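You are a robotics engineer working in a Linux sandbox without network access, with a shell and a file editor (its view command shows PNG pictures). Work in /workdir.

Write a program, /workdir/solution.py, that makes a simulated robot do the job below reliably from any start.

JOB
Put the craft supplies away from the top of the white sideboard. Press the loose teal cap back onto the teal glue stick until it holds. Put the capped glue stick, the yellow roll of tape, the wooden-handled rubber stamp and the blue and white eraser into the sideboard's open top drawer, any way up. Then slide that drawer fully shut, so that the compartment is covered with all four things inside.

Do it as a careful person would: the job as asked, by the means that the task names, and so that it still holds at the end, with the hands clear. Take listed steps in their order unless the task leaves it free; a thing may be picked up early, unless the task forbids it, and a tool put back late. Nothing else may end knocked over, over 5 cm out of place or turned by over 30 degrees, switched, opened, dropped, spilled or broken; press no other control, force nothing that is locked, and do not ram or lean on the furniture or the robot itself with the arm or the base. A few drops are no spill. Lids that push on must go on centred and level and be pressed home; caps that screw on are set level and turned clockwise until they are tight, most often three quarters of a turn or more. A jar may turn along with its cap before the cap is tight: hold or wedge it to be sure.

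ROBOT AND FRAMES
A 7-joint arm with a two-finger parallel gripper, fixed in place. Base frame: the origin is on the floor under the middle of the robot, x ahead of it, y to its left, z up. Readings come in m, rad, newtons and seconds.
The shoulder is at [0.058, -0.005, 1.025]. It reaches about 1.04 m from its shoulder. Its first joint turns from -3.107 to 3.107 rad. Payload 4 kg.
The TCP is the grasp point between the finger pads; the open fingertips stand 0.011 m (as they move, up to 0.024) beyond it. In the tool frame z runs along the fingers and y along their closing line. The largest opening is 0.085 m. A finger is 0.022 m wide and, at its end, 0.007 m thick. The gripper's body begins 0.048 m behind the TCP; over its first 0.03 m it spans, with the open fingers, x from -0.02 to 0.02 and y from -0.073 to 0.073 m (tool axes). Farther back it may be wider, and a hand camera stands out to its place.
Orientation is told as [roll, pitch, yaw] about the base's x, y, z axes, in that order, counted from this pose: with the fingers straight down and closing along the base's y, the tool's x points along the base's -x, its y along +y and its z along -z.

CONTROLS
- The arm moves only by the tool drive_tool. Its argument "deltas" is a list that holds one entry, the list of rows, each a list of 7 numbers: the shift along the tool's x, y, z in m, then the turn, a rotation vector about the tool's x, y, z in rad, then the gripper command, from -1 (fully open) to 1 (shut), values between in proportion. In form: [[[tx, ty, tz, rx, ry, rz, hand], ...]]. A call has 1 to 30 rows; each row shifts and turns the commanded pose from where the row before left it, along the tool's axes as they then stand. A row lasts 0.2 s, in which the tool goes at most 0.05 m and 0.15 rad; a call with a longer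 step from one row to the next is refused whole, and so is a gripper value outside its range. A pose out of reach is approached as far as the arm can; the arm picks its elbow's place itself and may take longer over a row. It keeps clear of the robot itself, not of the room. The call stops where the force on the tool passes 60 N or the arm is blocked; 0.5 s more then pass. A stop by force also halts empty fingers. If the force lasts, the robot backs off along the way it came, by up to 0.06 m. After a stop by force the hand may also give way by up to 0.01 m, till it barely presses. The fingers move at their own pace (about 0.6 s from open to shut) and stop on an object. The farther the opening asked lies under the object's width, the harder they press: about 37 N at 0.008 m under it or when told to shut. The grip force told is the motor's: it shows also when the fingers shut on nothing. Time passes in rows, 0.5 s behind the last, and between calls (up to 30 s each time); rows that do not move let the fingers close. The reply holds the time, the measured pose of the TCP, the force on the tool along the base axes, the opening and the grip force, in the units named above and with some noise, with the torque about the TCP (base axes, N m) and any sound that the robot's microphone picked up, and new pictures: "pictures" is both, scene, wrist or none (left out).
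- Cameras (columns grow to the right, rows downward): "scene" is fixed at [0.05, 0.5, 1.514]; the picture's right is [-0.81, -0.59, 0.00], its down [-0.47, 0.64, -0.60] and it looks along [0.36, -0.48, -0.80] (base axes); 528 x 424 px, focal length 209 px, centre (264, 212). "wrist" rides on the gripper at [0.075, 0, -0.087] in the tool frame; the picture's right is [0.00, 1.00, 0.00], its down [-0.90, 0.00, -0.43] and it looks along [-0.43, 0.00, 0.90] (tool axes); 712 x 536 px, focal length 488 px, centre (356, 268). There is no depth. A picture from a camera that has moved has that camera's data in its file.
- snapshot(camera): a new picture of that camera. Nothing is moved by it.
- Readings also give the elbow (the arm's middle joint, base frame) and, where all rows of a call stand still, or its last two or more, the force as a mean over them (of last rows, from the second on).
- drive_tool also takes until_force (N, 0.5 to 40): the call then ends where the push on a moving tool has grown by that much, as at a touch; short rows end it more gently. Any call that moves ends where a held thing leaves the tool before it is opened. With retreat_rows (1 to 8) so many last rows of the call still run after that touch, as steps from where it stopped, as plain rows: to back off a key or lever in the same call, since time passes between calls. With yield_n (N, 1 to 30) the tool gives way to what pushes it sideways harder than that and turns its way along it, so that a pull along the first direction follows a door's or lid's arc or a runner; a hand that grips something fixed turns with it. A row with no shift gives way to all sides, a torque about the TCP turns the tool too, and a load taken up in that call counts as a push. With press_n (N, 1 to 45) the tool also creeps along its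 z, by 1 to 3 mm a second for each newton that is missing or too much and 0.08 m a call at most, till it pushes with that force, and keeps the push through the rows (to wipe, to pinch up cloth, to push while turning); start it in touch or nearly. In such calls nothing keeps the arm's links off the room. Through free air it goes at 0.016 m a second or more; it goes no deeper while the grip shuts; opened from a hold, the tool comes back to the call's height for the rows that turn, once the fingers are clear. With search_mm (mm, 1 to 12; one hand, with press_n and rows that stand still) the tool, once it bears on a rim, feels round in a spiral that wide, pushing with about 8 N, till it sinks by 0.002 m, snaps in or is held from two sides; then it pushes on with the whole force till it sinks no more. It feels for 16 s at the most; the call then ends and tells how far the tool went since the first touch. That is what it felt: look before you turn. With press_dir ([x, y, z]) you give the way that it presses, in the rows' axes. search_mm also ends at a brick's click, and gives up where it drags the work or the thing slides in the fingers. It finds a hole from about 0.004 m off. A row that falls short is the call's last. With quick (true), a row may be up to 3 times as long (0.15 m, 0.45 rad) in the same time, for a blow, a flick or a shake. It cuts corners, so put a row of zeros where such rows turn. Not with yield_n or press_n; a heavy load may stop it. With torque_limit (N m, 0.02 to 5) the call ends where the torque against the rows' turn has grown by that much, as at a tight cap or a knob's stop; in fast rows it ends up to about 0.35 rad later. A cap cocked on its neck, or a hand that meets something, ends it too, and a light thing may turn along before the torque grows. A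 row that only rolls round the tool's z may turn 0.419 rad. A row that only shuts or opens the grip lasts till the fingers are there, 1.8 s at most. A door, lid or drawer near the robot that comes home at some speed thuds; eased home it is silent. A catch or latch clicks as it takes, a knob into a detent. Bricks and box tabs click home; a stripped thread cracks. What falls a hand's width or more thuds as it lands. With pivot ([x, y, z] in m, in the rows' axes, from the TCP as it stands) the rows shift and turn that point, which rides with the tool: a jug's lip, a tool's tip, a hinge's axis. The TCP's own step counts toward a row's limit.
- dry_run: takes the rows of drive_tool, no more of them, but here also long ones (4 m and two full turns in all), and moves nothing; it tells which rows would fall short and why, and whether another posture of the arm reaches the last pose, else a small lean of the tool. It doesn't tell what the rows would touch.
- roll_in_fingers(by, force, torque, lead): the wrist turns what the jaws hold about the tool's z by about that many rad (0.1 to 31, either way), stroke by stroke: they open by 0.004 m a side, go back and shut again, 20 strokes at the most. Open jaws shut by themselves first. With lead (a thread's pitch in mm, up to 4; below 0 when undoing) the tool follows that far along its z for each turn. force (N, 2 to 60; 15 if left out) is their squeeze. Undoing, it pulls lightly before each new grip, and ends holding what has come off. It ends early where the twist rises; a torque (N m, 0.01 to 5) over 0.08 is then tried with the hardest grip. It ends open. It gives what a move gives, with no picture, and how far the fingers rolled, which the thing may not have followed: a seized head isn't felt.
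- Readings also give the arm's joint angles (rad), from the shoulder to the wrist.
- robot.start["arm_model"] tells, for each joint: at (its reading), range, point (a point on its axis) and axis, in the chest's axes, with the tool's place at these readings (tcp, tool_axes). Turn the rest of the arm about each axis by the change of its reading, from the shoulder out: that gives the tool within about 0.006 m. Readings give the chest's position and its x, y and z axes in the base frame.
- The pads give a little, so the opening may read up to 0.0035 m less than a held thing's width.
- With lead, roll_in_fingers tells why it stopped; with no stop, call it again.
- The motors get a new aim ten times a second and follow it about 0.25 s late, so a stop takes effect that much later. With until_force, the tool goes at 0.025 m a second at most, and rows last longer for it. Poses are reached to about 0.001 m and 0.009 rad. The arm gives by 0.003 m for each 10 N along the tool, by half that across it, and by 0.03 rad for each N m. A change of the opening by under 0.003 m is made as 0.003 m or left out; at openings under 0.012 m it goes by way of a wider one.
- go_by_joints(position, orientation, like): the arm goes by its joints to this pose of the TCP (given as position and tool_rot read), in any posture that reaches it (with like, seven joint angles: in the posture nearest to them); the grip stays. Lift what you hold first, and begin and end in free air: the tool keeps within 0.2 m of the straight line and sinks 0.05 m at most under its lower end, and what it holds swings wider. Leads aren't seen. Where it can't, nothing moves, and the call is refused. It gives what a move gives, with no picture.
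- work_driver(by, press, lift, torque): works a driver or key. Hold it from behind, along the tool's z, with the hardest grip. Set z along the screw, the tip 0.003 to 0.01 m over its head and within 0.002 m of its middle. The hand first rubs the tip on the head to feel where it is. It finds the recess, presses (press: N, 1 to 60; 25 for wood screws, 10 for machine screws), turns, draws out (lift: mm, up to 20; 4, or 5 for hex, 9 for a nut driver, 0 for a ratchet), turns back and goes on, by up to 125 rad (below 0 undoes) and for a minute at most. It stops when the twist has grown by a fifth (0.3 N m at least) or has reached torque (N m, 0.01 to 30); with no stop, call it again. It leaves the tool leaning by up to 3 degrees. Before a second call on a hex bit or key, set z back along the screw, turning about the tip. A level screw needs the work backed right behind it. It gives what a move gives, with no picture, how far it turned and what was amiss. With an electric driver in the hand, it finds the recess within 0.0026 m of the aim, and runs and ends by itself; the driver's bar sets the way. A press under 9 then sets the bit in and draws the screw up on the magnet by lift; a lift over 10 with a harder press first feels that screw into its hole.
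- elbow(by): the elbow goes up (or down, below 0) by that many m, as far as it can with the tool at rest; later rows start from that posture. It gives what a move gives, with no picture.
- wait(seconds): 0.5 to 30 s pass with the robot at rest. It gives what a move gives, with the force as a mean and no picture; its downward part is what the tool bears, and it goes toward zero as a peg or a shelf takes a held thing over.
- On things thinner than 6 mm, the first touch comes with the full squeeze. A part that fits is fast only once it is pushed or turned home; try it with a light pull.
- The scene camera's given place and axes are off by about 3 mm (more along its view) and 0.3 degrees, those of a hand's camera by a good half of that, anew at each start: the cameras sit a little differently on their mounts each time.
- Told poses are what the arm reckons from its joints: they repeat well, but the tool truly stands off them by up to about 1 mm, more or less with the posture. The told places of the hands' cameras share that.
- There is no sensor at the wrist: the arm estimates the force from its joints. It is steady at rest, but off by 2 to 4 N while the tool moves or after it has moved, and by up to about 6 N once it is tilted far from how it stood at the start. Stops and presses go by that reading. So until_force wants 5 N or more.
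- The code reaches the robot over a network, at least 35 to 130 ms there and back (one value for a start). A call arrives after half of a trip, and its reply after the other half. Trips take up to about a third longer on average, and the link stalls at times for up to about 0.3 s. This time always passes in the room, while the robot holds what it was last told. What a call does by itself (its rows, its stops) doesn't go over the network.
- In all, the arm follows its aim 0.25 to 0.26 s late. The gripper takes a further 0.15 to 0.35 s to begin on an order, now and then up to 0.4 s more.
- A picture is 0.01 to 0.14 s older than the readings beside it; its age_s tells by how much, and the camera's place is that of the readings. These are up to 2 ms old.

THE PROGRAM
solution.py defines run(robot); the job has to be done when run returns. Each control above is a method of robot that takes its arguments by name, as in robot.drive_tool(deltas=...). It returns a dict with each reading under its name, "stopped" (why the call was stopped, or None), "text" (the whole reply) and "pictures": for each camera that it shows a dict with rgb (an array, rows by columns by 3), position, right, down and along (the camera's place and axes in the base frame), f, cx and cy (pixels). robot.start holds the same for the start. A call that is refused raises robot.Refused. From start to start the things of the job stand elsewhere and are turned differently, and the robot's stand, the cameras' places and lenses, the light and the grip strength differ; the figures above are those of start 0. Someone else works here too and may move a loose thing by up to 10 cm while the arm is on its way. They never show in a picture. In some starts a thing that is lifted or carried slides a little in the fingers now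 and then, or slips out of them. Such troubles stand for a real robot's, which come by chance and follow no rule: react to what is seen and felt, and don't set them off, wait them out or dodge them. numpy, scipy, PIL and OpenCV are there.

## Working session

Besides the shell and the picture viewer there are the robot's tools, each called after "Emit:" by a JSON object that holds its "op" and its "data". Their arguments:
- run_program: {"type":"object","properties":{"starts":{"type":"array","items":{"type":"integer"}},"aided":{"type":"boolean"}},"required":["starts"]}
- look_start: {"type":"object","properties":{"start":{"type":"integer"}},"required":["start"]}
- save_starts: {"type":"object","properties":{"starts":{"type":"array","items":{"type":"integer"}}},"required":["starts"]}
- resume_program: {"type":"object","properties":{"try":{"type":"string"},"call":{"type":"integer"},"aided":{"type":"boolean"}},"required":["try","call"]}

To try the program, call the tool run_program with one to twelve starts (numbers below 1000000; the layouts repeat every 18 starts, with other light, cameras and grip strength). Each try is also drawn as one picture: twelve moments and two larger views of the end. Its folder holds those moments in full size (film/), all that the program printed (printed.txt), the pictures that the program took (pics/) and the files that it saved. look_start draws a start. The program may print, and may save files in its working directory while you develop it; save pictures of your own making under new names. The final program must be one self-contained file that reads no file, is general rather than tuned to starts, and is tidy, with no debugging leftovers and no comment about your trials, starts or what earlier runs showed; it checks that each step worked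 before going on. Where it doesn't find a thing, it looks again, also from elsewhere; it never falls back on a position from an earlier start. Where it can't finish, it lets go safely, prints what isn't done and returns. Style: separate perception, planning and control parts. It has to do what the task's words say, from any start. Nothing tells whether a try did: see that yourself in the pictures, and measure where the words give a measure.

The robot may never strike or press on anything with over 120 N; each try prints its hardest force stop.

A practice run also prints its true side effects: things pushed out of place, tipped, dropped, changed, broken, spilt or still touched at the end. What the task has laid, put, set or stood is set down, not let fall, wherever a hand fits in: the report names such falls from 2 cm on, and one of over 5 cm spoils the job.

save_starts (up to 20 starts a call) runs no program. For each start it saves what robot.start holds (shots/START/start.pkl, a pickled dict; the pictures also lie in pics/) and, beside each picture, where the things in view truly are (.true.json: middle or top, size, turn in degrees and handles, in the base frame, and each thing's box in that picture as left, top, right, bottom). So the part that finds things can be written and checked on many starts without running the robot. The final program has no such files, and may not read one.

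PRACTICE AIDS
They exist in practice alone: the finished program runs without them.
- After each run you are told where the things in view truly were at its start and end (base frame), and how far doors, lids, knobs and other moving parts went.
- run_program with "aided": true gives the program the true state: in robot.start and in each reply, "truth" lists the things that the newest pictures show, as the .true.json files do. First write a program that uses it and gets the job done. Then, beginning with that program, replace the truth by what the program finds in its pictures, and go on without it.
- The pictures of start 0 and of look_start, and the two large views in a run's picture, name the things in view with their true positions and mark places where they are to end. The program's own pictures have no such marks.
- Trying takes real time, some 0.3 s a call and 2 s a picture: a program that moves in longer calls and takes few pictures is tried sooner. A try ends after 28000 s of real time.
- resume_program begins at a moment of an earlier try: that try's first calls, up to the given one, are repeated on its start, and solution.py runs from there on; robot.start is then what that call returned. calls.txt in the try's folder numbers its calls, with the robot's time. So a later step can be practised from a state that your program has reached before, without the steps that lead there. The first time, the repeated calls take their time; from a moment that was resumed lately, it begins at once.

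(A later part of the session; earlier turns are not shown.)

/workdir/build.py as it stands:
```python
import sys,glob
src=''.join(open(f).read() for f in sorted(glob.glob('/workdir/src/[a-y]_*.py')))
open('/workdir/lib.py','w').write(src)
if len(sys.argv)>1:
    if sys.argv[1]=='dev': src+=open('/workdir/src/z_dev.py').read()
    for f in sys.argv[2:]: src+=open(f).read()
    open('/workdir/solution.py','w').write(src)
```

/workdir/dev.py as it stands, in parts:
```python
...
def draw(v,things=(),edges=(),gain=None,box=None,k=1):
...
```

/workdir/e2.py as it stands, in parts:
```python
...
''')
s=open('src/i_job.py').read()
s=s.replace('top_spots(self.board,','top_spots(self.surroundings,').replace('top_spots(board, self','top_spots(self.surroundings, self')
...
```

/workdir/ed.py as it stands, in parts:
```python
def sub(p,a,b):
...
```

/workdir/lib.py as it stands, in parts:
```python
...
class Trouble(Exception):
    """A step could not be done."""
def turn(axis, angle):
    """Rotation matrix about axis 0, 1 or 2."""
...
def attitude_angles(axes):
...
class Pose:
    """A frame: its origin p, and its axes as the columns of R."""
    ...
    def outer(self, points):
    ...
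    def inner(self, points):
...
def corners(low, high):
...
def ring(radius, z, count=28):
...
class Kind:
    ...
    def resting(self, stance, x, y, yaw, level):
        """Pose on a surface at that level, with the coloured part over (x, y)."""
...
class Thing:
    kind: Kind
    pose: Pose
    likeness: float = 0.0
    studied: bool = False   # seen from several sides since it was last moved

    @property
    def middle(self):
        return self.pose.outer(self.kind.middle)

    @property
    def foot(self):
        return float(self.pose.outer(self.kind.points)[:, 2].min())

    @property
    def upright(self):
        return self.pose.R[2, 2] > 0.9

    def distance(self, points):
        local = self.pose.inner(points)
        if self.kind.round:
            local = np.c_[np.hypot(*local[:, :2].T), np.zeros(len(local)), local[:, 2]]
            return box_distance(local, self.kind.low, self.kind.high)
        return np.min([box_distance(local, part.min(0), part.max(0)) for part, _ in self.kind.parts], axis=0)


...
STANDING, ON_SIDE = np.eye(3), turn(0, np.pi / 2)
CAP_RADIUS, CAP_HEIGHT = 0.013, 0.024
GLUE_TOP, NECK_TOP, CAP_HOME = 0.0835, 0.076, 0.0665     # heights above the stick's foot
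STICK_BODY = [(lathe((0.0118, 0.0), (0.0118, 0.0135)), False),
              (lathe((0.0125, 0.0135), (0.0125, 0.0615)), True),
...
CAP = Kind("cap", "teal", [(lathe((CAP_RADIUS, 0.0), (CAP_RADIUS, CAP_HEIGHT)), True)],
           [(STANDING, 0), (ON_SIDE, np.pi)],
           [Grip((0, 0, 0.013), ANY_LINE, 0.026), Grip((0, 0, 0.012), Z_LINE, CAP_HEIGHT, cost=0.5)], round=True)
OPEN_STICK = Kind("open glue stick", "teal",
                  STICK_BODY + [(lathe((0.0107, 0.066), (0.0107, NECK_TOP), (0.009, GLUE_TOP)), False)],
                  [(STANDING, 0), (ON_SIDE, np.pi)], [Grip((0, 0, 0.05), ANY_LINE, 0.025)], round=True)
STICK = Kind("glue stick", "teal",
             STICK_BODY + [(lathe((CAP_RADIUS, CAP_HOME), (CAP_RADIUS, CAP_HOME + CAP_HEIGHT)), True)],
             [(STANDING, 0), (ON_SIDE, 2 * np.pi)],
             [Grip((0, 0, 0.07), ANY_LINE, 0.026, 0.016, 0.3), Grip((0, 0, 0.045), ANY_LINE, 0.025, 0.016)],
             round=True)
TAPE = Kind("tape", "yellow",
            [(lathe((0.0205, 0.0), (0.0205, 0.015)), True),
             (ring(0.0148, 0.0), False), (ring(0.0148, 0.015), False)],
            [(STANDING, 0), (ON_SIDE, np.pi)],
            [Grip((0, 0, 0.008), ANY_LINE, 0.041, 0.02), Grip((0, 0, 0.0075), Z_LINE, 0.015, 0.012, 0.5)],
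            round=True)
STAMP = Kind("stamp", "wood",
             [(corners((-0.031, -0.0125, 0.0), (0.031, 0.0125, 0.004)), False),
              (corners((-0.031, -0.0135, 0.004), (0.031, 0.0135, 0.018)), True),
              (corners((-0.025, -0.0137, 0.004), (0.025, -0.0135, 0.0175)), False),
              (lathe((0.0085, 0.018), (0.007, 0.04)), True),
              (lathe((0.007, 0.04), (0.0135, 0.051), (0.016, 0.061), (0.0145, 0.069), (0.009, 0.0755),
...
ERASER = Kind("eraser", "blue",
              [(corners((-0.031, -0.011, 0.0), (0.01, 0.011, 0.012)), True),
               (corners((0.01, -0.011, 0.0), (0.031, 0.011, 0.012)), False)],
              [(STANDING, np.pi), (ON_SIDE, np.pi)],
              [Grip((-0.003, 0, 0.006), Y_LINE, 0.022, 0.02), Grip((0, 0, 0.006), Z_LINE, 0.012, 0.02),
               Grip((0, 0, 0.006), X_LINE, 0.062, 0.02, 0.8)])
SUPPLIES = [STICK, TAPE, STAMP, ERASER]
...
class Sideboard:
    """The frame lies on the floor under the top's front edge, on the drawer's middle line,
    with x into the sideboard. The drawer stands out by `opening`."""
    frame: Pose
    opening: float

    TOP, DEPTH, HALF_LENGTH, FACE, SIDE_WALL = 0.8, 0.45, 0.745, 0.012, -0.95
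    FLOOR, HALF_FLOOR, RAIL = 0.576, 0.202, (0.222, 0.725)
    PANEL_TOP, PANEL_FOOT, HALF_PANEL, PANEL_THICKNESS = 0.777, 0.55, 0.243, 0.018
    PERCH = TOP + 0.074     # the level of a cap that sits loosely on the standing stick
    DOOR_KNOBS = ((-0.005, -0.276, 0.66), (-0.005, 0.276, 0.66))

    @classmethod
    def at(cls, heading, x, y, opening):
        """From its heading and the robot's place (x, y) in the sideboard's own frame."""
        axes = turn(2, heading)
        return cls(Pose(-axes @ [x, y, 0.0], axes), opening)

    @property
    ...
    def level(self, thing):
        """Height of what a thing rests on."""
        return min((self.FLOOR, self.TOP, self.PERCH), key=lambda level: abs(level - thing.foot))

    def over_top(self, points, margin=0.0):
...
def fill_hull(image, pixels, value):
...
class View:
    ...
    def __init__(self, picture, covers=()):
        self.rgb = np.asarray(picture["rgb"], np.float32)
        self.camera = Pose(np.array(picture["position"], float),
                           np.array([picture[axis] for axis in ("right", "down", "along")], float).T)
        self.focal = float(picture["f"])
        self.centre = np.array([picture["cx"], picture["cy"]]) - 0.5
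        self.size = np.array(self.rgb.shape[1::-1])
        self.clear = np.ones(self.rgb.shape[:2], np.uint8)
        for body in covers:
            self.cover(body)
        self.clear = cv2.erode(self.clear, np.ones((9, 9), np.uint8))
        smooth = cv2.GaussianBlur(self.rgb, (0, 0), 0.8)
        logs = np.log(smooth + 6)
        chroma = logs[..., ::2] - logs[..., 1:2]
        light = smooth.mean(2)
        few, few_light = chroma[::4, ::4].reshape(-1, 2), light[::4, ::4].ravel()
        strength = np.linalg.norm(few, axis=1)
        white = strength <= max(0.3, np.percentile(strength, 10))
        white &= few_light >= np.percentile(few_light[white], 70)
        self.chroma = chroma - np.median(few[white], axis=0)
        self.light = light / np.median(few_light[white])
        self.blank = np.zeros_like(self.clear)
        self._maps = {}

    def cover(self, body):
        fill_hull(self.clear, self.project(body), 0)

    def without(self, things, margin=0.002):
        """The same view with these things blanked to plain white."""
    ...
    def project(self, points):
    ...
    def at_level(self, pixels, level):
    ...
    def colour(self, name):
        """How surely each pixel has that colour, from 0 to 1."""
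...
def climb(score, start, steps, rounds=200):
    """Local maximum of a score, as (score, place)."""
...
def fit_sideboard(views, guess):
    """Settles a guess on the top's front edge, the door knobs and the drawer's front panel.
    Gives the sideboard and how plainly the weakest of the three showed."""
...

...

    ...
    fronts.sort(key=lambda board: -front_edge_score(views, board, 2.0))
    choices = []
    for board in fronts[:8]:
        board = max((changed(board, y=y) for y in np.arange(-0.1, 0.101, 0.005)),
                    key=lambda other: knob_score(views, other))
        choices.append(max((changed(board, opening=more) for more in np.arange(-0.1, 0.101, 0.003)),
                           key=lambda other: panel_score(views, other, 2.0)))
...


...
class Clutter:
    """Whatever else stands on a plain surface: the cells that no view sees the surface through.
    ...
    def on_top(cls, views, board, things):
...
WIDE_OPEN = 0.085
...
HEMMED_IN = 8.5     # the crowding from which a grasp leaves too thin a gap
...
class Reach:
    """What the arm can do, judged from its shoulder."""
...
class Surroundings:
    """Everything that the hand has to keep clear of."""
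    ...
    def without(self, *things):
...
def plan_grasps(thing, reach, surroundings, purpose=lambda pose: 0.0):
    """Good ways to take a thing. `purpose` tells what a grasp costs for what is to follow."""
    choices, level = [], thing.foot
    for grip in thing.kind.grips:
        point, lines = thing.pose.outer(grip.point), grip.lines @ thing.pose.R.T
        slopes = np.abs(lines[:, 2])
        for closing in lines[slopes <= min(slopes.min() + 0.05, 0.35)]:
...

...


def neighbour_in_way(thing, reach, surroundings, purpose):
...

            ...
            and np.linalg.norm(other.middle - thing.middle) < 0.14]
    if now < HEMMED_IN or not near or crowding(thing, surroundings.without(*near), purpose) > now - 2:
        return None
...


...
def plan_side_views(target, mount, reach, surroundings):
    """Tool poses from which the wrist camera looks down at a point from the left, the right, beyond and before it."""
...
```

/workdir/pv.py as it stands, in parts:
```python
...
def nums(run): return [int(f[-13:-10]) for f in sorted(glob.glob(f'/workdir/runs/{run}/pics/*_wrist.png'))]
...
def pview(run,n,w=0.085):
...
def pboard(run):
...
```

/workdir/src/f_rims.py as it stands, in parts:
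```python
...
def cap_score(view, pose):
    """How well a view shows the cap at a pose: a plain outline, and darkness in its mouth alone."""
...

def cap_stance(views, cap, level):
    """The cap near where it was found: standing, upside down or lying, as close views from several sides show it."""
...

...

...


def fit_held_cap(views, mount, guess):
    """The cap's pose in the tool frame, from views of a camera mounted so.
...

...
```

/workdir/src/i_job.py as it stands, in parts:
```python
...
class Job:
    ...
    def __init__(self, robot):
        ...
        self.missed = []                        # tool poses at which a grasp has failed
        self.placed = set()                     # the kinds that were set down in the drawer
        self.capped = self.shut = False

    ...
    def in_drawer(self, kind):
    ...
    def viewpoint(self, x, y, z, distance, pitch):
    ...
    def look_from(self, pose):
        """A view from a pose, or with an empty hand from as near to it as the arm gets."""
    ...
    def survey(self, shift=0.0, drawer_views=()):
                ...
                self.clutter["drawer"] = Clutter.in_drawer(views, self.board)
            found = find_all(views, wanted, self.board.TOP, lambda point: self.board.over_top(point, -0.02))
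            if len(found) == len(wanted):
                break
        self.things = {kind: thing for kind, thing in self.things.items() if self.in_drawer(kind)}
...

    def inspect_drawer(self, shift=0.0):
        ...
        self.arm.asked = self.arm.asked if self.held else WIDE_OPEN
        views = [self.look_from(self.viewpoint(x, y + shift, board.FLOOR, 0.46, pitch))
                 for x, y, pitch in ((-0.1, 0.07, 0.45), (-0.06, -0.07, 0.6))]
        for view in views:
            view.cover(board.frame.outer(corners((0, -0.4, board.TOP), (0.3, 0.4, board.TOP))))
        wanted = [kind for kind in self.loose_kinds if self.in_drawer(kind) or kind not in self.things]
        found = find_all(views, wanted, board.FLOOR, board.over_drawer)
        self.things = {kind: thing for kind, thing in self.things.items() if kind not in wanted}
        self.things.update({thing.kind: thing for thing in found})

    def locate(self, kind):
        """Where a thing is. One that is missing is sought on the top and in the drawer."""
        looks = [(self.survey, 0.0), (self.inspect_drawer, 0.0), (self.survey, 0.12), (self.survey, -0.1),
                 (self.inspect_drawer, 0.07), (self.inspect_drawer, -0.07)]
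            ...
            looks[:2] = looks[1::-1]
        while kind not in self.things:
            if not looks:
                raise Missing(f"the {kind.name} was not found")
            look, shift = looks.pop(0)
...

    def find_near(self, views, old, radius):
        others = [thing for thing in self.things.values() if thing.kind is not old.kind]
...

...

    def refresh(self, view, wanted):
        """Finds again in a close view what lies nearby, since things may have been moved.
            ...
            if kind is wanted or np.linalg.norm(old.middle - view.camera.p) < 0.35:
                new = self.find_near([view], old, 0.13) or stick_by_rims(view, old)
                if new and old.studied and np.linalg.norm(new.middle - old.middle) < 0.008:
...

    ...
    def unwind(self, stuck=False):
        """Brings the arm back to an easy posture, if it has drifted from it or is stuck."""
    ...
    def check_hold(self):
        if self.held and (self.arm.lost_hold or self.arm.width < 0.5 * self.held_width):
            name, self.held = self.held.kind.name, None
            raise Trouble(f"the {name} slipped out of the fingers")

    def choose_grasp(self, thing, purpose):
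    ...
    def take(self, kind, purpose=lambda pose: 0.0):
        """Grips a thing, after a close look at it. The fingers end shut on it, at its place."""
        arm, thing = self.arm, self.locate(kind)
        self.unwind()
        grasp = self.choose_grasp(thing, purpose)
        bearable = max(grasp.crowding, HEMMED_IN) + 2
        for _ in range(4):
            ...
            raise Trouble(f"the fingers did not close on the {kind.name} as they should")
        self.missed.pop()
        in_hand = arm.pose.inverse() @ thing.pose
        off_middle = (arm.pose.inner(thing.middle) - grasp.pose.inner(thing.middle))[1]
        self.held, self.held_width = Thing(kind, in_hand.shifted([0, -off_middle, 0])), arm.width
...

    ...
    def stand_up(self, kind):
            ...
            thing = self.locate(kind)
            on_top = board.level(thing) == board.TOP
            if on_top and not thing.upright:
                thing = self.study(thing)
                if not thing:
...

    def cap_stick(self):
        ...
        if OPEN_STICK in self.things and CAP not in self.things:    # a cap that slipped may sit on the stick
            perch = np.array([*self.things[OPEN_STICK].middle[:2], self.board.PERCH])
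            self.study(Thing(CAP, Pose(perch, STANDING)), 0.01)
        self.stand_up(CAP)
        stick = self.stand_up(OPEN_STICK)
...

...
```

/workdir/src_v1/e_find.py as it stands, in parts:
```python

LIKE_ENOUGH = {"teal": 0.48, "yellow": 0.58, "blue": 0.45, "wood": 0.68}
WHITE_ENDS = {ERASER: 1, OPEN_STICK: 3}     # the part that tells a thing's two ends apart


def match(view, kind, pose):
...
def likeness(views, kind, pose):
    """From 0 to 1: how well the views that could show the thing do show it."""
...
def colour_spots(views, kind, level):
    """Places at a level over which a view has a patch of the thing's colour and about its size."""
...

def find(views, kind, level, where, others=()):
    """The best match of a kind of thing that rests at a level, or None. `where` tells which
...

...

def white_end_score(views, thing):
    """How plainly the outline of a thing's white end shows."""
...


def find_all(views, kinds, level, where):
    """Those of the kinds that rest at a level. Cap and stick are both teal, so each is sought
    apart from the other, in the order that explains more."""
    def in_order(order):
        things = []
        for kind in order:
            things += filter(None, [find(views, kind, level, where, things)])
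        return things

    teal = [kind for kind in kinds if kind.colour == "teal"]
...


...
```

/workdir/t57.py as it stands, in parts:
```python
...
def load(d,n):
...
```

View /workdir/v/a.png

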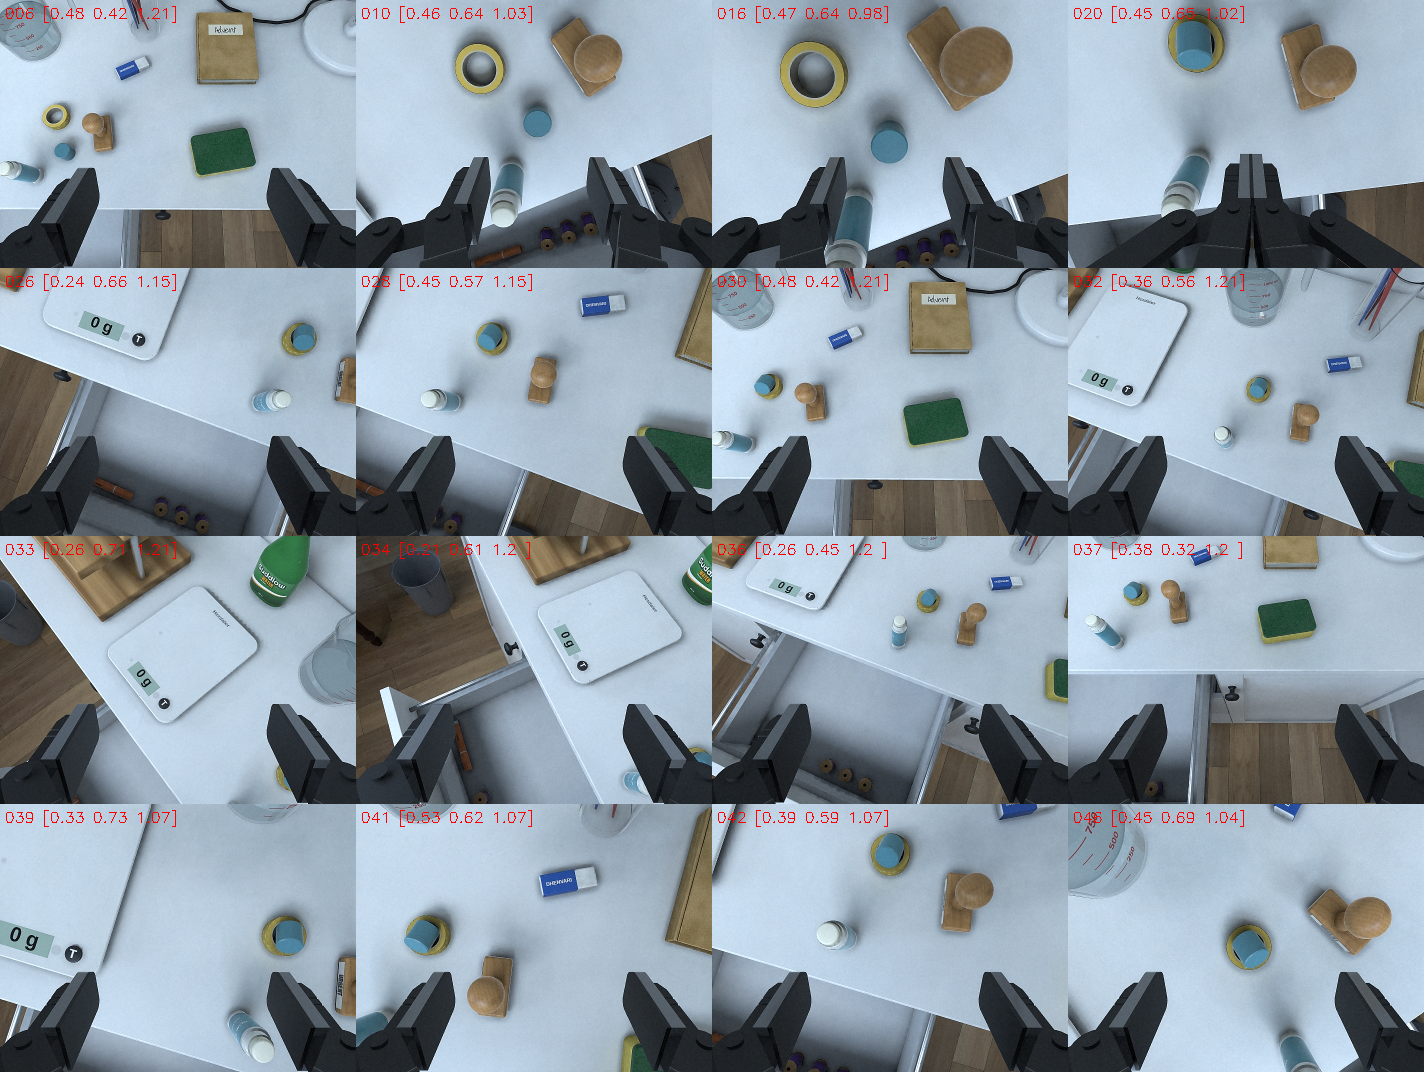

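```bash
cd /workdir && cp -r src src_v5 && cat ed.py && cat > e6.py <<'E'
from ed import sub
# --- models
sub('B','''    likeness: float = 0.0
    studied: bool = False   # seen from several sides since it was last moved
''','''    likeness: float = 0.0
    rise: float = 0.0       # how far something under it holds it up
    studied: bool = False   # seen from several sides since it was last moved
''')
sub('B','''    PERCH = TOP + 0.074     # the level of a cap that sits loosely on the standing stick
''','')
sub('B','''        """Height of what a thing rests on."""
        return min((self.FLOOR, self.TOP, self.PERCH), key=lambda level: abs(level - thing.foot))
''','''        """Height of the surface that a thing is on: the drawer's floor or the top."""
        return min((self.FLOOR, self.TOP), key=lambda level: abs(level - thing.foot))
''')
sub('B','''GLUE_TOP, NECK_TOP, CAP_HOME = 0.0835, 0.076, 0.0665     # heights above the stick's foot
''','''GLUE_TOP, NECK_TOP, CAP_LOOSE, CAP_HOME = 0.0835, 0.076, 0.074, 0.0665     # heights above the stick's foot
''')
# --- view
sub('C','''        for body in covers:
            self.cover(body)
''','''        for body in covers:
            fill_hull(self.clear, self.project(body), 0)
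''')
sub('C','''    def cover(self, body):
        fill_hull(self.clear, self.project(body), 0)
''','''    def part(self, board, level):
        """What the view has of the top, or of the drawer: the rest, across the top's front edge, is marked as hidden."""
        pixels = np.indices(self.size).reshape(2, -1).T
        beyond = board.frame.inner(self.at_level(pixels, board.TOP))[:, 0].reshape(self.size).T > 0
        other = copy.copy(self)
        other.clear, other._maps = self.clear * (beyond == (level == board.TOP)), {}
        return other
''')
# --- find
s=open('src/e_find.py').read()
a=s.index('def find(views'); b=s.index('def white_end_score')
s=s[:a]+'''def find(views, kind, level, where, others=(), rises=(0.0,)):
    """The best match of a kind of thing that rests at a level, or by one of the rises over it; or None.
    `where` tells which points count; what the other things hide or explain is left out."""
    alike = [other for other in others if other.kind.colour == kind.colour and other.middle[2] > level]
    views = [view.without(alike) for view in views]
    spots = colour_spots(views, kind, level)

    def trial(stance, place):
        x, y, yaw, rise = place
        pose = kind.resting(stance, x, y, yaw, level + rise)
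        prior = bool(where(pose.outer(kind.spot))) * (0.92 if stance else 1.0) * (0.92 if rise else 1.0)
        return Thing(kind, pose, prior * likeness(views, kind, pose), rise), stance, np.array(place)

    def best_of(trials, count):
        return sorted(trials, key=lambda one: -one[0].likeness)[:count]

    def first_trials(stance, rise, offsets):
        height = kind.resting(stance, 0, 0, 0, level + rise).outer(kind.spot)[2]
        yaws, points, trials = np.arange(0, kind.stances[stance][1] or 0.1, np.pi / 6), [], []
        for (view, pixel), offset in itertools.product(spots, offsets):
            point = view.at_level(pixel, height)[0] + offset
            if where(point) and all(np.linalg.norm(point - other) > 0.008 for other in points):
                points.append(point)
                trials += best_of([trial(stance, (*point[:2], yaw, rise)) for yaw in yaws], 2)
        return best_of(trials, 5)

    def improved(best, step):
        _, stance, _ = best
        moves = np.diag([step, step, 1.5 * step / max(kind.span / 2, 0.02), 0])[:3 if kind.stances[stance][1] else 2]
        for _ in range(4):
            before = best
            for move in moves:
                others = (trial(stance, best[2] + way) for way in (move, -move))
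                best = next((other for other in others if other[0].likeness > best[0].likeness), best)
            if best is before:
                break
        return best

    # A patch may have run together with a neighbour of like colour; so, failing its middle, try around it.
    for offsets in ([np.zeros(3)], ring(0.3 * kind.span, 0.0, 6)):
        trials = [one for stance in range(len(kind.stances)) for rise in rises
                  for one in first_trials(stance, rise, offsets)]
        for step, keep in ((0.006, 20), (0.0025, 6), (0.0012, 3), (0.0005, 2)):
            trials = [improved(one, step) for one in best_of(trials, keep)]
        for best, stance, place in best_of(trials, 1):
            if best.likeness < LIKE_ENOUGH[kind.colour]:
                continue
            if kind is CAP:
                return cap_stance(views, best)
            if kind in WHITE_ENDS and kind.stances[stance][1]:
                both_ways = [best, trial(stance, place + [0, 0, np.pi, 0])[0]]
                return max(both_ways, key=lambda way: white_end_score(views, way))
            return best
    return None


'''+s[b:]
open('src/e_find.py','w').write(s)
sub('F','''WHITE_ENDS = {ERASER: 1, OPEN_STICK: 3}     # the part that tells a thing's two ends apart
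''','''WHITE_ENDS = {ERASER: 1, OPEN_STICK: 3}     # the part that tells a thing's two ends apart
ANY_RISE = (0.0, 0.007, 0.012, 0.018, 0.026)    # for a thing that may have landed on something low
''')
sub('F','''def find_all(views, kinds, level, where):
    """Those of the kinds that rest at a level. Cap and stick are both teal, so each is sought
    apart from the other, in the order that explains more."""
    def in_order(order):
        things = []
        for kind in order:
            things += filter(None, [find(views, kind, level, where, things)])
        return things
''','''def find_all(views, kinds, level, where, astray=()):
    """Those of the kinds that rest at a level; the ones gone astray may rest higher. Cap and stick
    are both teal, so each is sought apart from the other, in the order that explains more."""
    def in_order(order):
        things = []
        for kind in order:
            things += filter(None, [find(views, kind, level, where, things, ANY_RISE if kind in astray else (0.0,))])
        return things
''')
# --- cap stance
s=open('src/f_rims.py').read()
a=s.index('def cap_stance'); b=s.index('def fit_held_cap')
s=s[:a]+'''def cap_stance(views, cap):
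    """The cap near where it was found, as close views from several sides show it: standing, upside down
    or lying, and on something else also aslant."""
    def fit(view, axes):
        lying = abs(axes[2, 2]) < 0.9
        middle = np.array([*cap.middle[:2], cap.foot + (CAP_RADIUS if lying else CAP_HEIGHT / 2)])

        def pose(by):
            turned = turn(2, 0.25 * np.tanh(by[2])) @ axes if lying else axes
            return Pose(middle + [*by[:2], 0] - turned @ CAP.middle, turned)
        steps = np.array([0.0012, 0.0012, 0.5][:2 + lying])
        score, by = climb(lambda by: cap_score(view, pose(by)), 0 * steps, steps)
        return score + 0.02 * axes[2, 2], pose(by)

    tilts = np.pi * np.array([0.25, 0.5, 0.75] if cap.rise else [0.5])
    stances = [STANDING, turn(0, np.pi)]
    stances += [turn(2, yaw) @ turn(0, tilt) for yaw in np.arange(16) * np.pi / 8 for tilt in tilts]
    best = max(([fit(view, axes) for view in views] for axes in stances),
               key=lambda fits: sum(score for score, _ in fits))
    return Thing(CAP, max(best, key=lambda one: one[0])[1], cap.likeness, cap.rise)


'''+s[b:]
open('src/f_rims.py','w').write(s)
# --- plan
sub('G','''    choices, level = [], thing.foot
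    for grip in thing.kind.grips:
        point, lines = thing.pose.outer(grip.point), grip.lines @ thing.pose.R.T
''','''    choices = []
    for grip in thing.kind.grips:
        point, lines = thing.pose.outer(grip.point), grip.lines @ thing.pose.R.T
        level = max(thing.foot, point[2] - 0.008) if thing.rise else thing.foot     # keep off what holds it up
''')
sub('G','''    if now < HEMMED_IN or not near or crowding''','''    if now < HEMMED_IN or thing.rise or not near or crowding''')
# --- job
sub('J','''        self.placed = set()                     # the kinds that were set down in the drawer
''','''        self.astray = set()                     # the kinds that have slipped, or were not as they seemed
        self.placed = set()                     # the kinds that were set down in the drawer
''')
sub('J','''            found = find_all(views, wanted, self.board.TOP, lambda point: self.board.over_top(point, -0.02))
            if len(found) == len(wanted):
''','''            top = self.board.TOP
            found = find_all([view.part(self.board, top) for view in views], wanted, top,
                             lambda point: self.board.over_top(point, -0.01), self.astray)
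            if len(found) == len(wanted):
''')
sub('J','''        views = [self.look_from(self.viewpoint(x, y + shift, board.FLOOR, 0.46, pitch))
                 for x, y, pitch in ((-0.1, 0.07, 0.45), (-0.06, -0.07, 0.6))]
        for view in views:
            view.cover(board.frame.outer(corners((0, -0.4, board.TOP), (0.3, 0.4, board.TOP))))
        wanted = [kind for kind in self.loose_kinds if self.in_drawer(kind) or kind not in self.things]
        found = find_all(views, wanted, board.FLOOR, board.over_drawer)
''','''        views = [self.look_from(self.viewpoint(x, y + shift, board.FLOOR, 0.46, pitch)).part(board, board.FLOOR)
                 for x, y, pitch in ((-0.1, 0.07, 0.45), (-0.06, -0.07, 0.6))]
        wanted = [kind for kind in self.loose_kinds if self.in_drawer(kind) or kind not in self.things]
        found = find_all(views, wanted, board.FLOOR, board.over_drawer, self.astray)
''')
sub('J','''        """Where a thing is. One that is missing is sought on the top and in the drawer."""
''','''        """Where a thing is. One that is missing is sought on the top and in the drawer."""
''')
sub('J','''        while kind not in self.things:
            if not looks:
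''','''        while not self.sure_of(kind):
            if not looks:
''')
s=open('src/i_job.py').read()
a=s.index('    def find_near'); b=s.index('    def refresh')
s=s[:a]+'''    def sure_of(self, kind):
        """Whether a thing's place is known. One that has gone astray on the top is first looked at closely."""
        thing = self.things.get(kind)
        if thing and kind in self.astray and not (thing.studied or self.held or self.in_drawer(kind)):
            self.study(thing, ANY_RISE)
        return kind in self.things

    def find_near(self, views, old, radius, rises):
        level = self.board.level(old)
        views = [view.part(self.board, level) for view in views] if level == self.board.TOP else views
        others = [thing for thing in self.things.values() if thing.kind is not old.kind]
        return find(views, old.kind, level, lambda point: np.linalg.norm(point - old.middle) < radius, others, rises)

    def study(self, old, rises=(0.0,), radius=0.12):
        """Looks at a thing from several sides, to tell how it rests. Gives None if it is not about there."""
        self.arm.asked, views, thing = WIDE_OPEN, [], None
        poses = plan_side_views(old.middle, self.arm.mount, self.reach, self.surroundings)
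        for pose in poses:
            views.append(self.look_from(pose))
            if len(views) in (2, len(poses)):
                thing = self.find_near(views, old, radius, rises)
                if not thing or thing.upright:
                    break
        self.things.pop(old.kind, None)
        if thing:
            self.things[old.kind], thing.studied = thing, True
        return thing

'''+s[b:]
open('src/i_job.py','w').write(s)
sub('J','''self.find_near([view], old, 0.13) or''','''self.find_near([view], old, 0.13, [old.rise]) or''')
sub('J','''        arm, thing = self.arm, self.locate(kind)
        self.unwind()
''','''        arm, thing = self.arm, self.locate(kind)
        self.astray.add(kind)
        self.unwind()
''')
sub('J','''        self.missed.pop()
''','''        self.missed.pop()
        self.astray.remove(kind)
''')
sub('J','''            name, self.held = self.held.kind.name, None
            raise Trouble(f"the {name} slipped out of the fingers")
''','''            kind, self.held = self.held.kind, None
            self.astray.add(kind)
            raise Trouble(f"the {kind.name} slipped out of the fingers")
''')
sub('J','''            on_top = board.level(thing) == board.TOP
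            if on_top and not thing.upright:
''','''            on_top = board.level(thing) == board.TOP and not thing.rise
            if on_top and not thing.upright and not thing.studied:
''')
sub('J','''            perch = np.array([*self.things[OPEN_STICK].middle[:2], self.board.PERCH])
            self.study(Thing(CAP, Pose(perch, STANDING)), 0.01)
''','''            perch = np.array([*self.things[OPEN_STICK].middle[:2], self.board.TOP + CAP_LOOSE])
            self.study(Thing(CAP, Pose(perch, STANDING)), [CAP_LOOSE], 0.01)
''')
E
python e6.py && python build.py && grep -n "PERCH\|\.cover(" src/*.py
```

```text
def sub(p,a,b):
    p='/workdir/src/'+{'A':'a_head','B':'b_models','C':'c_view','D':'d_board','F':'e_find','R':'f_rims','G':'g_plan','H':'h_arm','J':'i_job','Z':'z_dev'}[p]+'.py'
    s=open(p).read(); assert s.count(a)==1,(p,a,s.count(a)); open(p,'w').write(s.replace(a,b))
```

```bash
cd /workdir && cat > t195.py <<'E'
from pv import *
R='052_start195'; b=Sideboard.at(*pickle.load(open('b195.pkl','rb')))
vs=[pview(R,n).part(b,b.FLOOR) for n in (84,86)]
t0=time.time(); t=find(vs,STAMP,b.FLOOR,b.over_drawer,(),ANY_RISE); print(time.time()-t0,t.likeness,t.rise,b.frame.inner(t.middle),t.pose.R[2,2])
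t0=time.time(); t=find(vs,STAMP,b.FLOOR,b.over_drawer); print(time.time()-t0,t.likeness,t.rise,b.frame.inner(t.middle),t.pose.R[2,2])
lib.LIKE_ENOUGH['wood']=0.1
for grp in ([88,89,91,92,93,95],[98,100,101]):
    w=[pview(R,n).part(b,b.TOP) for n in grp]
    t0=time.time();t=find(w,STAMP,b.TOP,lambda p:b.over_top(p,-.01),(),ANY_RISE)
    if t: print(time.time()-t0,grp,t.likeness,b.frame.inner(t.middle),t.pose.R[2,2],t.rise)
lib.LIKE_ENOUGH['wood']=0.68
t0=time.time();t=find(w,STAMP,b.TOP,lambda p:b.over_top(p,-.01),(),ANY_RISE); print(t,time.time()-t0)
R='052_start199'; b=pboard(R); pickle.dump(b.numbers,open('b199.pkl','wb'))
w=[pview(R,n) for n in (30,32,33)]
t0=time.time();found=find_all([v.part(b,b.TOP) for v in w],[CAP,OPEN_STICK,TAPE,STAMP,ERASER],b.TOP,lambda p:b.over_top(p,-.01),{CAP}); print(time.time()-t0)
for t in found: print(t.kind.name,t.middle,t.pose.R[2,2],t.likeness,t.rise)
cl=Clutter.on_top(w,b,found)
s=[pview(R,n).part(b,b.TOP) for n in (39,41,42)]
old=[t for t in found if t.kind is CAP][0]; others=[t for t in found if t is not old]
ims=[]
for k in (2,3):
    t0=time.time();c=find(s[:k],CAP,b.TOP,lambda p:np.linalg.norm(p-old.middle)<.12,others,ANY_RISE); print(time.time()-t0,c.middle,c.pose.R[:,2],c.likeness,c.rise)
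for v in s:
    x,y=v.project(c.middle).astype(int); ims.append(draw(v,[c],box=(x-80,y-80,x+80,y+80),k=3))
cv2.imwrite('v/a.png',np.hstack(ims)[...,::-1])
reach=Reach(np.array([0.058,-0.005,1.025]))
for g in plan_grasps(c,reach,Surroundings(b,[cl],others+[c])): print(g.pose.p,attitude_angles(g.pose.R),g.crowding,g.width,g.opening)
E
python t195.py
```

```text
Traceback (most recent call last):
  File "/workdir/t195.py", line 4, in <module>
    t0=time.time(); t=find(vs,STAMP,b.FLOOR,b.over_drawer,(),ANY_RISE); print(time.time()-t0,t.likeness,t.rise,b.frame.inner(t.middle),t.pose.R[2,2])
                                                                                             ^^^^^^^^^^
AttributeError: 'NoneType' object has no attribute 'likeness'
```

View /workdir/v/a.png

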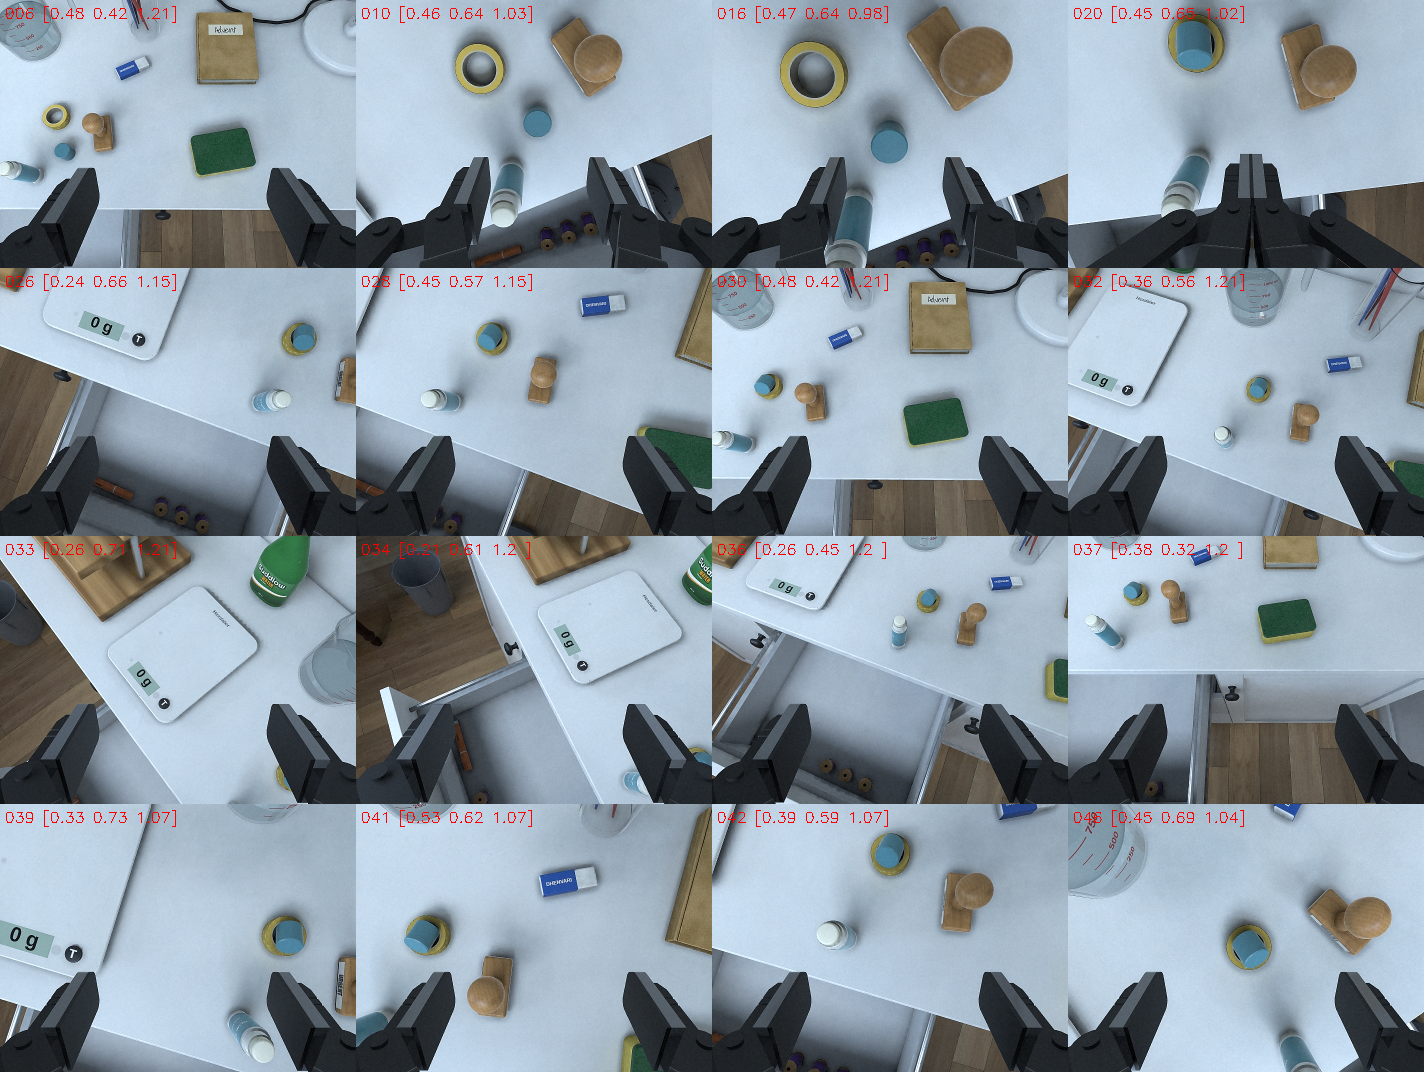

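```bash
cd /workdir && nproc && cat > t30.py <<'E'
from pv import *
from multiprocessing import Pool
cv2.setNumThreads(1)
def one(R):
    b=pboard(R); N=nums(R); out=[]
    for c in lib.LIKE_ENOUGH: lib.LIKE_ENOUGH[c]=0.05
    lib.cap_stance=lambda v,c:c
    top=[pview(R,n).part(b,b.TOP) for n in N[2:5]]
    dr=[pview(R,n).part(b,b.FLOOR) for n in N[-2:]]
    found=find_all(top,[CAP,OPEN_STICK,TAPE,STAMP,ERASER],b.TOP,lambda p:b.over_top(p,-.01))
    ind=find_all(dr,SUPPLIES,b.FLOOR,b.over_drawer)
    res={}
    res['true top']={t.kind.name:round(t.likeness,2) for t in found}; res['true drawer']={t.kind.name:round(t.likeness,2) for t in ind}
    def worst(views,kind,level,where,things):
        views=[v.without(things,0.005) for v in views]; best=(0,)
        for thr in (0.05,):
            lib.LIKE_ENOUGH[kind.colour]=thr
            t=find(views,kind,level,where,(),ANY_RISE)
            if t:
                best=(round(t.likeness,2),np.round(b.frame.inner(t.middle),2).tolist(),round(t.pose.R[2,2],1),t.rise)
                lib.LIKE_ENOUGH[kind.colour]=t.likeness+1e-6
                t=find(views,kind,level,where,(),ANY_RISE)
                if t: best=(round(t.likeness,2),np.round(b.frame.inner(t.middle),2).tolist(),round(t.pose.R[2,2],1),t.rise,'wide')
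        return best
    t0=time.time()
    res['false top']={k.name:worst(top,k,b.TOP,lambda p:b.over_top(p,-.01),found) for k in [CAP,STICK,TAPE,STAMP,ERASER]}
    res['false drawer']={k.name:worst(dr,k,b.FLOOR,b.over_drawer,ind) for k in [CAP,STICK,TAPE,STAMP,ERASER]}
    return R,res,time.time()-t0
if __name__=='__main__':
    runs=[os.path.basename(d) for d in sorted(glob.glob('runs/05[12]_start*')) if not d.endswith(('195','199'))]
    with Pool(int(os.cpu_count())) as p: out=p.map(one,runs)
    pickle.dump(out,open('t30.pkl','wb'))
E
OMP_NUM_THREADS=1 timeout 570 python t30.py; python - <<'E'
import pickle,numpy as np
out=pickle.load(open('/workdir/t30.pkl','rb'))
for key in ('true top','true drawer'):
    for k in out[0][1][key]: print(key,k,[float(x) for x in sorted(r[key].get(k,0) for _,r,_ in out)[:8]])
for key in ('false top','false drawer'):
    for k in out[0][1][key]:
        print(key,k)
        for x in sorted(((r[key][k],R) for R,r,_ in out),key=lambda x:-x[0][0])[:4]: print('   ',str(x).replace('np.float64',''))
print([round(t) for *_,t in out])
E
```

```text
2
true top cap [0.77, 0.78, 0.79, 0.79, 0.8, 0.8, 0.8, 0.81]
true top open glue stick [0.0, 0.32, 0.34, 0.4, 0.51, 0.51, 0.53, 0.64]
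true top tape [0.7, 0.71, 0.73, 0.74, 0.75, 0.75, 0.77, 0.78]
true top stamp [0.69, 0.79, 0.85, 0.86, 0.86, 0.86, 0.87, 0.87]
true top eraser [0.0, 0.69, 0.69, 0.69, 0.7, 0.71, 0.74, 0.74]
true drawer glue stick [0.0, 0.64, 0.66, 0.68, 0.68, 0.69, 0.71, 0.71]
true drawer tape [0.0, 0.7, 0.75, 0.75, 0.75, 0.76, 0.76, 0.76]
true drawer stamp [0.46, 0.77, 0.79, 0.88, 0.88, 0.88, 0.89, 0.89]
true drawer eraser [0.0, 0.61, 0.61, 0.67, 0.67, 0.69, 0.69, 0.69]
false top cap
    ((0.12, [0.41, 0.16, 0.81], (0.0), (0.0), 'wide'), '051_start179')
    ((0,), '051_start170')
    ((0,), '051_start171')
    ((0,), '051_start172')
false top glue stick
    ((0.08, [0.4, 0.17, 0.81], (0.0), (0.0), 'wide'), '051_start179')
    ((0,), '051_start170')
    ((0,), '051_start171')
    ((0,), '051_start172')
false top tape
    ((0.37, [0.06, -0.41, 0.82], (0.0), (0.0), 'wide'), '051_start181')
    ((0.32, [0.06, -0.4, 0.82], (0.0), (0.0), 'wide'), '052_start185')
    ((0.31, [0.06, -0.41, 0.82], (0.0), (0.0), 'wide'), '052_start186')
    ((0.3, [0.37, 0.16, 0.85], (0.0), (0.026)), '052_start197')
false top stamp
    ((0.64, [0.26, 0.5, 0.82], (0.1), (0.0)), '051_start170')
    ((0.61, [0.25, 0.49, 0.82], (-0.3), (0.0), 'wide'), '052_start188')
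    ((0.53, [0.37, -0.37, 0.84], (1.0), (0.0), 'wide'), '051_start175')
    ((0.52, [0.07, 0.41, 0.84], (1.0), (0.0), 'wide'), '052_start189')
false top eraser
    ((0.16, [0.43, -0.28, 0.81], (0.0), (0.0), 'wide'), '051_start176')
    ((0.14, [0.41, -0.26, 0.81], (0.0), (0.0), 'wide'), '052_start197')
    ((0.13, [0.44, -0.09, 0.81], (0.0), (0.0), 'wide'), '051_start174')
    ((0.13, [0.42, -0.28, 0.81], (0.0), (0.0), 'wide'), '051_start177')
false drawer cap
    ((0,), '051_start170')
    ((0,), '051_start171')
    ((0,), '051_start172')
    ((0,), '051_start173')
false drawer glue stick
    ((0,), '051_start170')
    ((0,), '051_start171')
    ((0,), '051_start172')
    ((0,), '051_start173')
false drawer tape
    ((0,), '051_start170')
    ((0,), '051_start171')
    ((0,), '051_start172')
    ((0,), '051_start173')
false drawer stamp
    ((0.5, [-0.21, -0.08, 0.6], (-0.3), (0.0), 'wide'), '052_start189')
    ((0.49, [-0.21, -0.08, 0.6], (-0.3), (0.0), 'wide'), '051_start174')
    ((0.49, [-0.21, -0.08, 0.6], (-0.3), (0.0), 'wide'), '052_start187')
    ((0.49, [-0.21, -0.08, 0.6], (-0.3), (0.0), 'wide'), '052_start197')
false drawer eraser
    ((0,), '051_start170')
    ((0,), '051_start171')
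    ((0,), '051_start172')
    ((0,), '051_start173')
[8, 10, 9, 7, 9, 12, 12, 13, 10, 13, 10, 5, 10, 10, 10, 5, 7, 11, 9, 10, 10, 11]
```

```bash
cd /workdir && python - <<'E'
from pv import *
out=pickle.load(open('/workdir/t30.pkl','rb'))
for R,r,_ in out:
    if len(r['true drawer'])<4 or min(r['true drawer'].values())<.62 or len(r['true top'])<5: print(R,r['true drawer'],r['true top'],nums(R)[:7],nums(R)[-4:])
R='052_start195'; b=Sideboard.at(*pickle.load(open('b195.pkl','rb')))
vs=[pview(R,n).part(b,b.FLOOR) for n in (84,86)]
for thr in (0.6,0.62,0.64,0.66):
  for rises in ((0.,),ANY_RISE):
    lib.LIKE_ENOUGH['wood']=thr
    t0=time.time(); t=find(vs,STAMP,b.FLOOR,b.over_drawer,(),rises); print(thr,time.time()-t0,t and (t.likeness,t.rise,t.middle,t.pose.R[2,2]))
E
```

```text
051_start173 {'stamp': 0.46} {'cap': 0.83, 'open glue stick': 0.78, 'tape': 0.7, 'stamp': 0.92, 'eraser': 0.76} [0, 3, 4, 6, 7, 12, 18] [110, 115, 128, 129]
051_start181 {'glue stick': 0.68, 'tape': 0.76, 'stamp': 0.89, 'eraser': 0.76} {'cap': 0.81, 'open glue stick': 0.71, 'tape': 0.81, 'stamp': 0.86} [0, 2, 5, 8, 11, 12, 14] [95, 100, 113, 114]
052_start184 {'glue stick': 0.66, 'tape': 0.75, 'stamp': 0.77, 'eraser': 0.61} {'cap': 0.8, 'open glue stick': 0.71, 'tape': 0.78, 'stamp': 0.89, 'eraser': 0.69} [0, 3, 4, 6, 7, 12, 17] [91, 96, 108, 110]
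052_start187 {'glue stick': 0.75, 'tape': 0.78, 'stamp': 0.92, 'eraser': 0.69} {'cap': 0.83, 'tape': 0.78, 'stamp': 0.85, 'eraser': 0.87} [0, 3, 4, 6, 7, 12, 17] [88, 93, 105, 106]
052_start197 {'glue stick': 0.68, 'tape': 0.76, 'stamp': 0.9, 'eraser': 0.61} {'cap': 0.82, 'open glue stick': 0.68, 'tape': 0.74, 'stamp': 0.91, 'eraser': 0.69} [0, 2, 4, 6, 7, 12, 17] [130, 134, 148, 149]
0.6 0.29645490646362305 (0.6132764556183309, np.float64(0.0), array([ 0.2625, -0.3909,  0.615 ]), np.float64(1.0))
0.6 0.5643322467803955 (0.6132764556183309, np.float64(0.0), array([ 0.2625, -0.3909,  0.615 ]), np.float64(1.0))
0.62 0.8356399536132812 (0.6923811951050876, np.float64(0.0), array([ 0.255 , -0.4273,  0.5913]), np.float64(0.05077448493357918))
0.62 2.7782931327819824 None
0.64 0.8040714263916016 (0.6923811951050876, np.float64(0.0), array([ 0.255 , -0.4273,  0.5913]), np.float64(0.05077448493357918))
0.64 2.6601169109344482 None
0.66 0.8020884990692139 (0.6923811951050876, np.float64(0.0), array([ 0.255 , -0.4273,  0.5913]), np.float64(0.05077448493357918))
0.66 2.625070810317993 None
```

```bash
cd /workdir && cat runs/051_start173/printed.txt && cat > e7.py <<'E'
from ed import sub
s=open('src/e_find.py').read()
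a=s.index('def find(views'); b=s.index('def white_end_score')
s=s[:a]+'''class Search:
    """Seeks the pose in which one kind of thing, resting at a level, best explains the views.
    A trial is (thing, stance, place), with the place as (x, y, yaw, rise)."""

    def __init__(self, views, kind, level, where):
        self.views, self.kind, self.level, self.where = views, kind, level, where
        self.spots = colour_spots(views, kind, level)

    def trial(self, stance, place):
        x, y, yaw, rise = place
        pose = self.kind.resting(stance, x, y, yaw, self.level + rise)
        prior = bool(self.where(pose.outer(self.kind.spot))) * (0.92 if stance else 1.0) * (0.92 if rise else 1.0)
        return Thing(self.kind, pose, prior * likeness(self.views, self.kind, pose), rise), stance, np.array(place)

    @staticmethod
    def best(trials, count):
        return sorted(trials, key=lambda trial: -trial[0].likeness)[:count]

    def first_trials(self, stance, rise, offsets):
        kind, points, trials = self.kind, [], []
        height = kind.resting(stance, 0, 0, 0, self.level + rise).outer(kind.spot)[2]
        yaws = np.arange(0, kind.stances[stance][1] or 0.1, np.pi / 6)
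        for (view, pixel), offset in itertools.product(self.spots, offsets):
            point = view.at_level(pixel, height)[0] + offset
            if self.where(point) and all(np.linalg.norm(point - other) > 0.008 for other in points):
                points.append(point)
                trials += self.best([self.trial(stance, (*point[:2], yaw, rise)) for yaw in yaws], 2)
        return trials

    def improved(self, trial, step):
        kind, stance = self.kind, trial[1]
        moves = np.diag([step, step, 1.5 * step / max(kind.span / 2, 0.02), 0])[:3 if kind.stances[stance][1] else 2]
        for _ in range(4):
            before = trial
            for move in moves:
                others = (self.trial(stance, trial[2] + way) for way in (move, -move))
                trial = next((other for other in others if other[0].likeness > trial[0].likeness), trial)
            if trial is before:
                break
        return trial

    def narrowed(self, trials, *rounds):
        """Round by round, given as (count, step), keeps the best trials and improves them."""
        for count, step in rounds:
            trials = [self.improved(trial, step) for trial in self.best(trials, count)]
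        return trials

    def run(self, rises, offsets):
        """Good trials, from starts at these offsets from the patches of the thing's colour."""
        trials = []
        for stance, rise in itertools.product(range(len(self.kind.stances)), rises):
            trials += self.narrowed(self.first_trials(stance, rise, offsets), (5, 0.006), (2, 0.0025))
        return self.narrowed(trials, (4, 0.0012), (2, 0.0005))


def find(views, kind, level, where, others=(), rises=(0.0,)):
    """The best match of a kind of thing that rests at a level, or by one of the rises over it; or None.
    `where` tells which points count; what the other things hide or explain is left out."""
    alike = [other for other in others if other.kind.colour == kind.colour and other.middle[2] > level]
    views = [view.without(alike) for view in views]
    search, enough = Search(views, kind, level, where), LIKE_ENOUGH[kind.colour]
    trials = search.run(rises, np.zeros((1, 3)))
    if all(thing.likeness < enough + 0.1 for thing, _, _ in trials):    # its patch may have run into a neighbour's
        trials += search.run(rises, ring(0.3 * kind.span, 0.0, 6))
    if all(thing.likeness < enough for thing, _, _ in trials):
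        return None
    thing, stance, place = search.best(trials, 1)[0]
    if kind is CAP:
        return cap_stance(views, thing)
    if kind in WHITE_ENDS and kind.stances[stance][1]:
        both_ways = [thing, search.trial(stance, place + [0, 0, np.pi, 0])[0]]
        return max(both_ways, key=lambda way: white_end_score(views, way))
    return thing


'''+s[b:]
open('src/e_find.py','w').write(s)
sub('F','"wood": 0.68','"wood": 0.65')
sub('J','''            if len(found) == len(wanted):
                break
''','''            if len(found) == len(wanted) and not self.astray:
                break
''')
E
python e7.py; python build.py; python t195.py
```

```text
Trying again: the tape slipped out of the fingers.
All done.
4.185387849807739 0.6923811951050876 0.0 [-0.1607 -0.0629  0.5913] 0.05077448493357918
0.8233127593994141 0.6923811951050876 0.0 [-0.1607 -0.0629  0.5913] 0.05077448493357918
3.9165048599243164 [88, 89, 91, 92, 93, 95] 0.3977613568326584 [ 0.2478 -0.3557  0.839 ] 1.0 0.0
1.6792242527008057 [98, 100, 101] 0.49072518470958215 [ 0.3366 -0.331   0.8494] -0.32328956686350335 0.026
None 8.022155046463013
4.2702531814575195
cap [0.4413 0.6881 0.813 ] 6.123233995736766e-17 0.7640018593418135 0.0
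open glue stick [0.351  0.6289 0.8417] 1.0 0.7448796657449301 0.0
stamp [0.4785 0.6056 0.839 ] 1.0 0.8845652761127064 0.0
eraser [0.6029 0.6675 0.806 ] 1.0 0.7755220175183644 0.0
3.6653993129730225 [0.4387 0.6859 0.82  ] [-0.566  -0.4238  0.7071] 0.6926548595318561 0.007
1.6875720024108887 [0.4394 0.6889 0.813 ] [-0.7586 -0.6516  0.    ] 0.71071703572486 0.0
[0.4342 0.6845 0.8289] [0.7096 0.35   0.    ] 8.960788163180077 0.026 0.052
[0.4342 0.6845 0.8289] [0.7096 0.35   0.    ] 9.541983710701164 0.026 0.04
```

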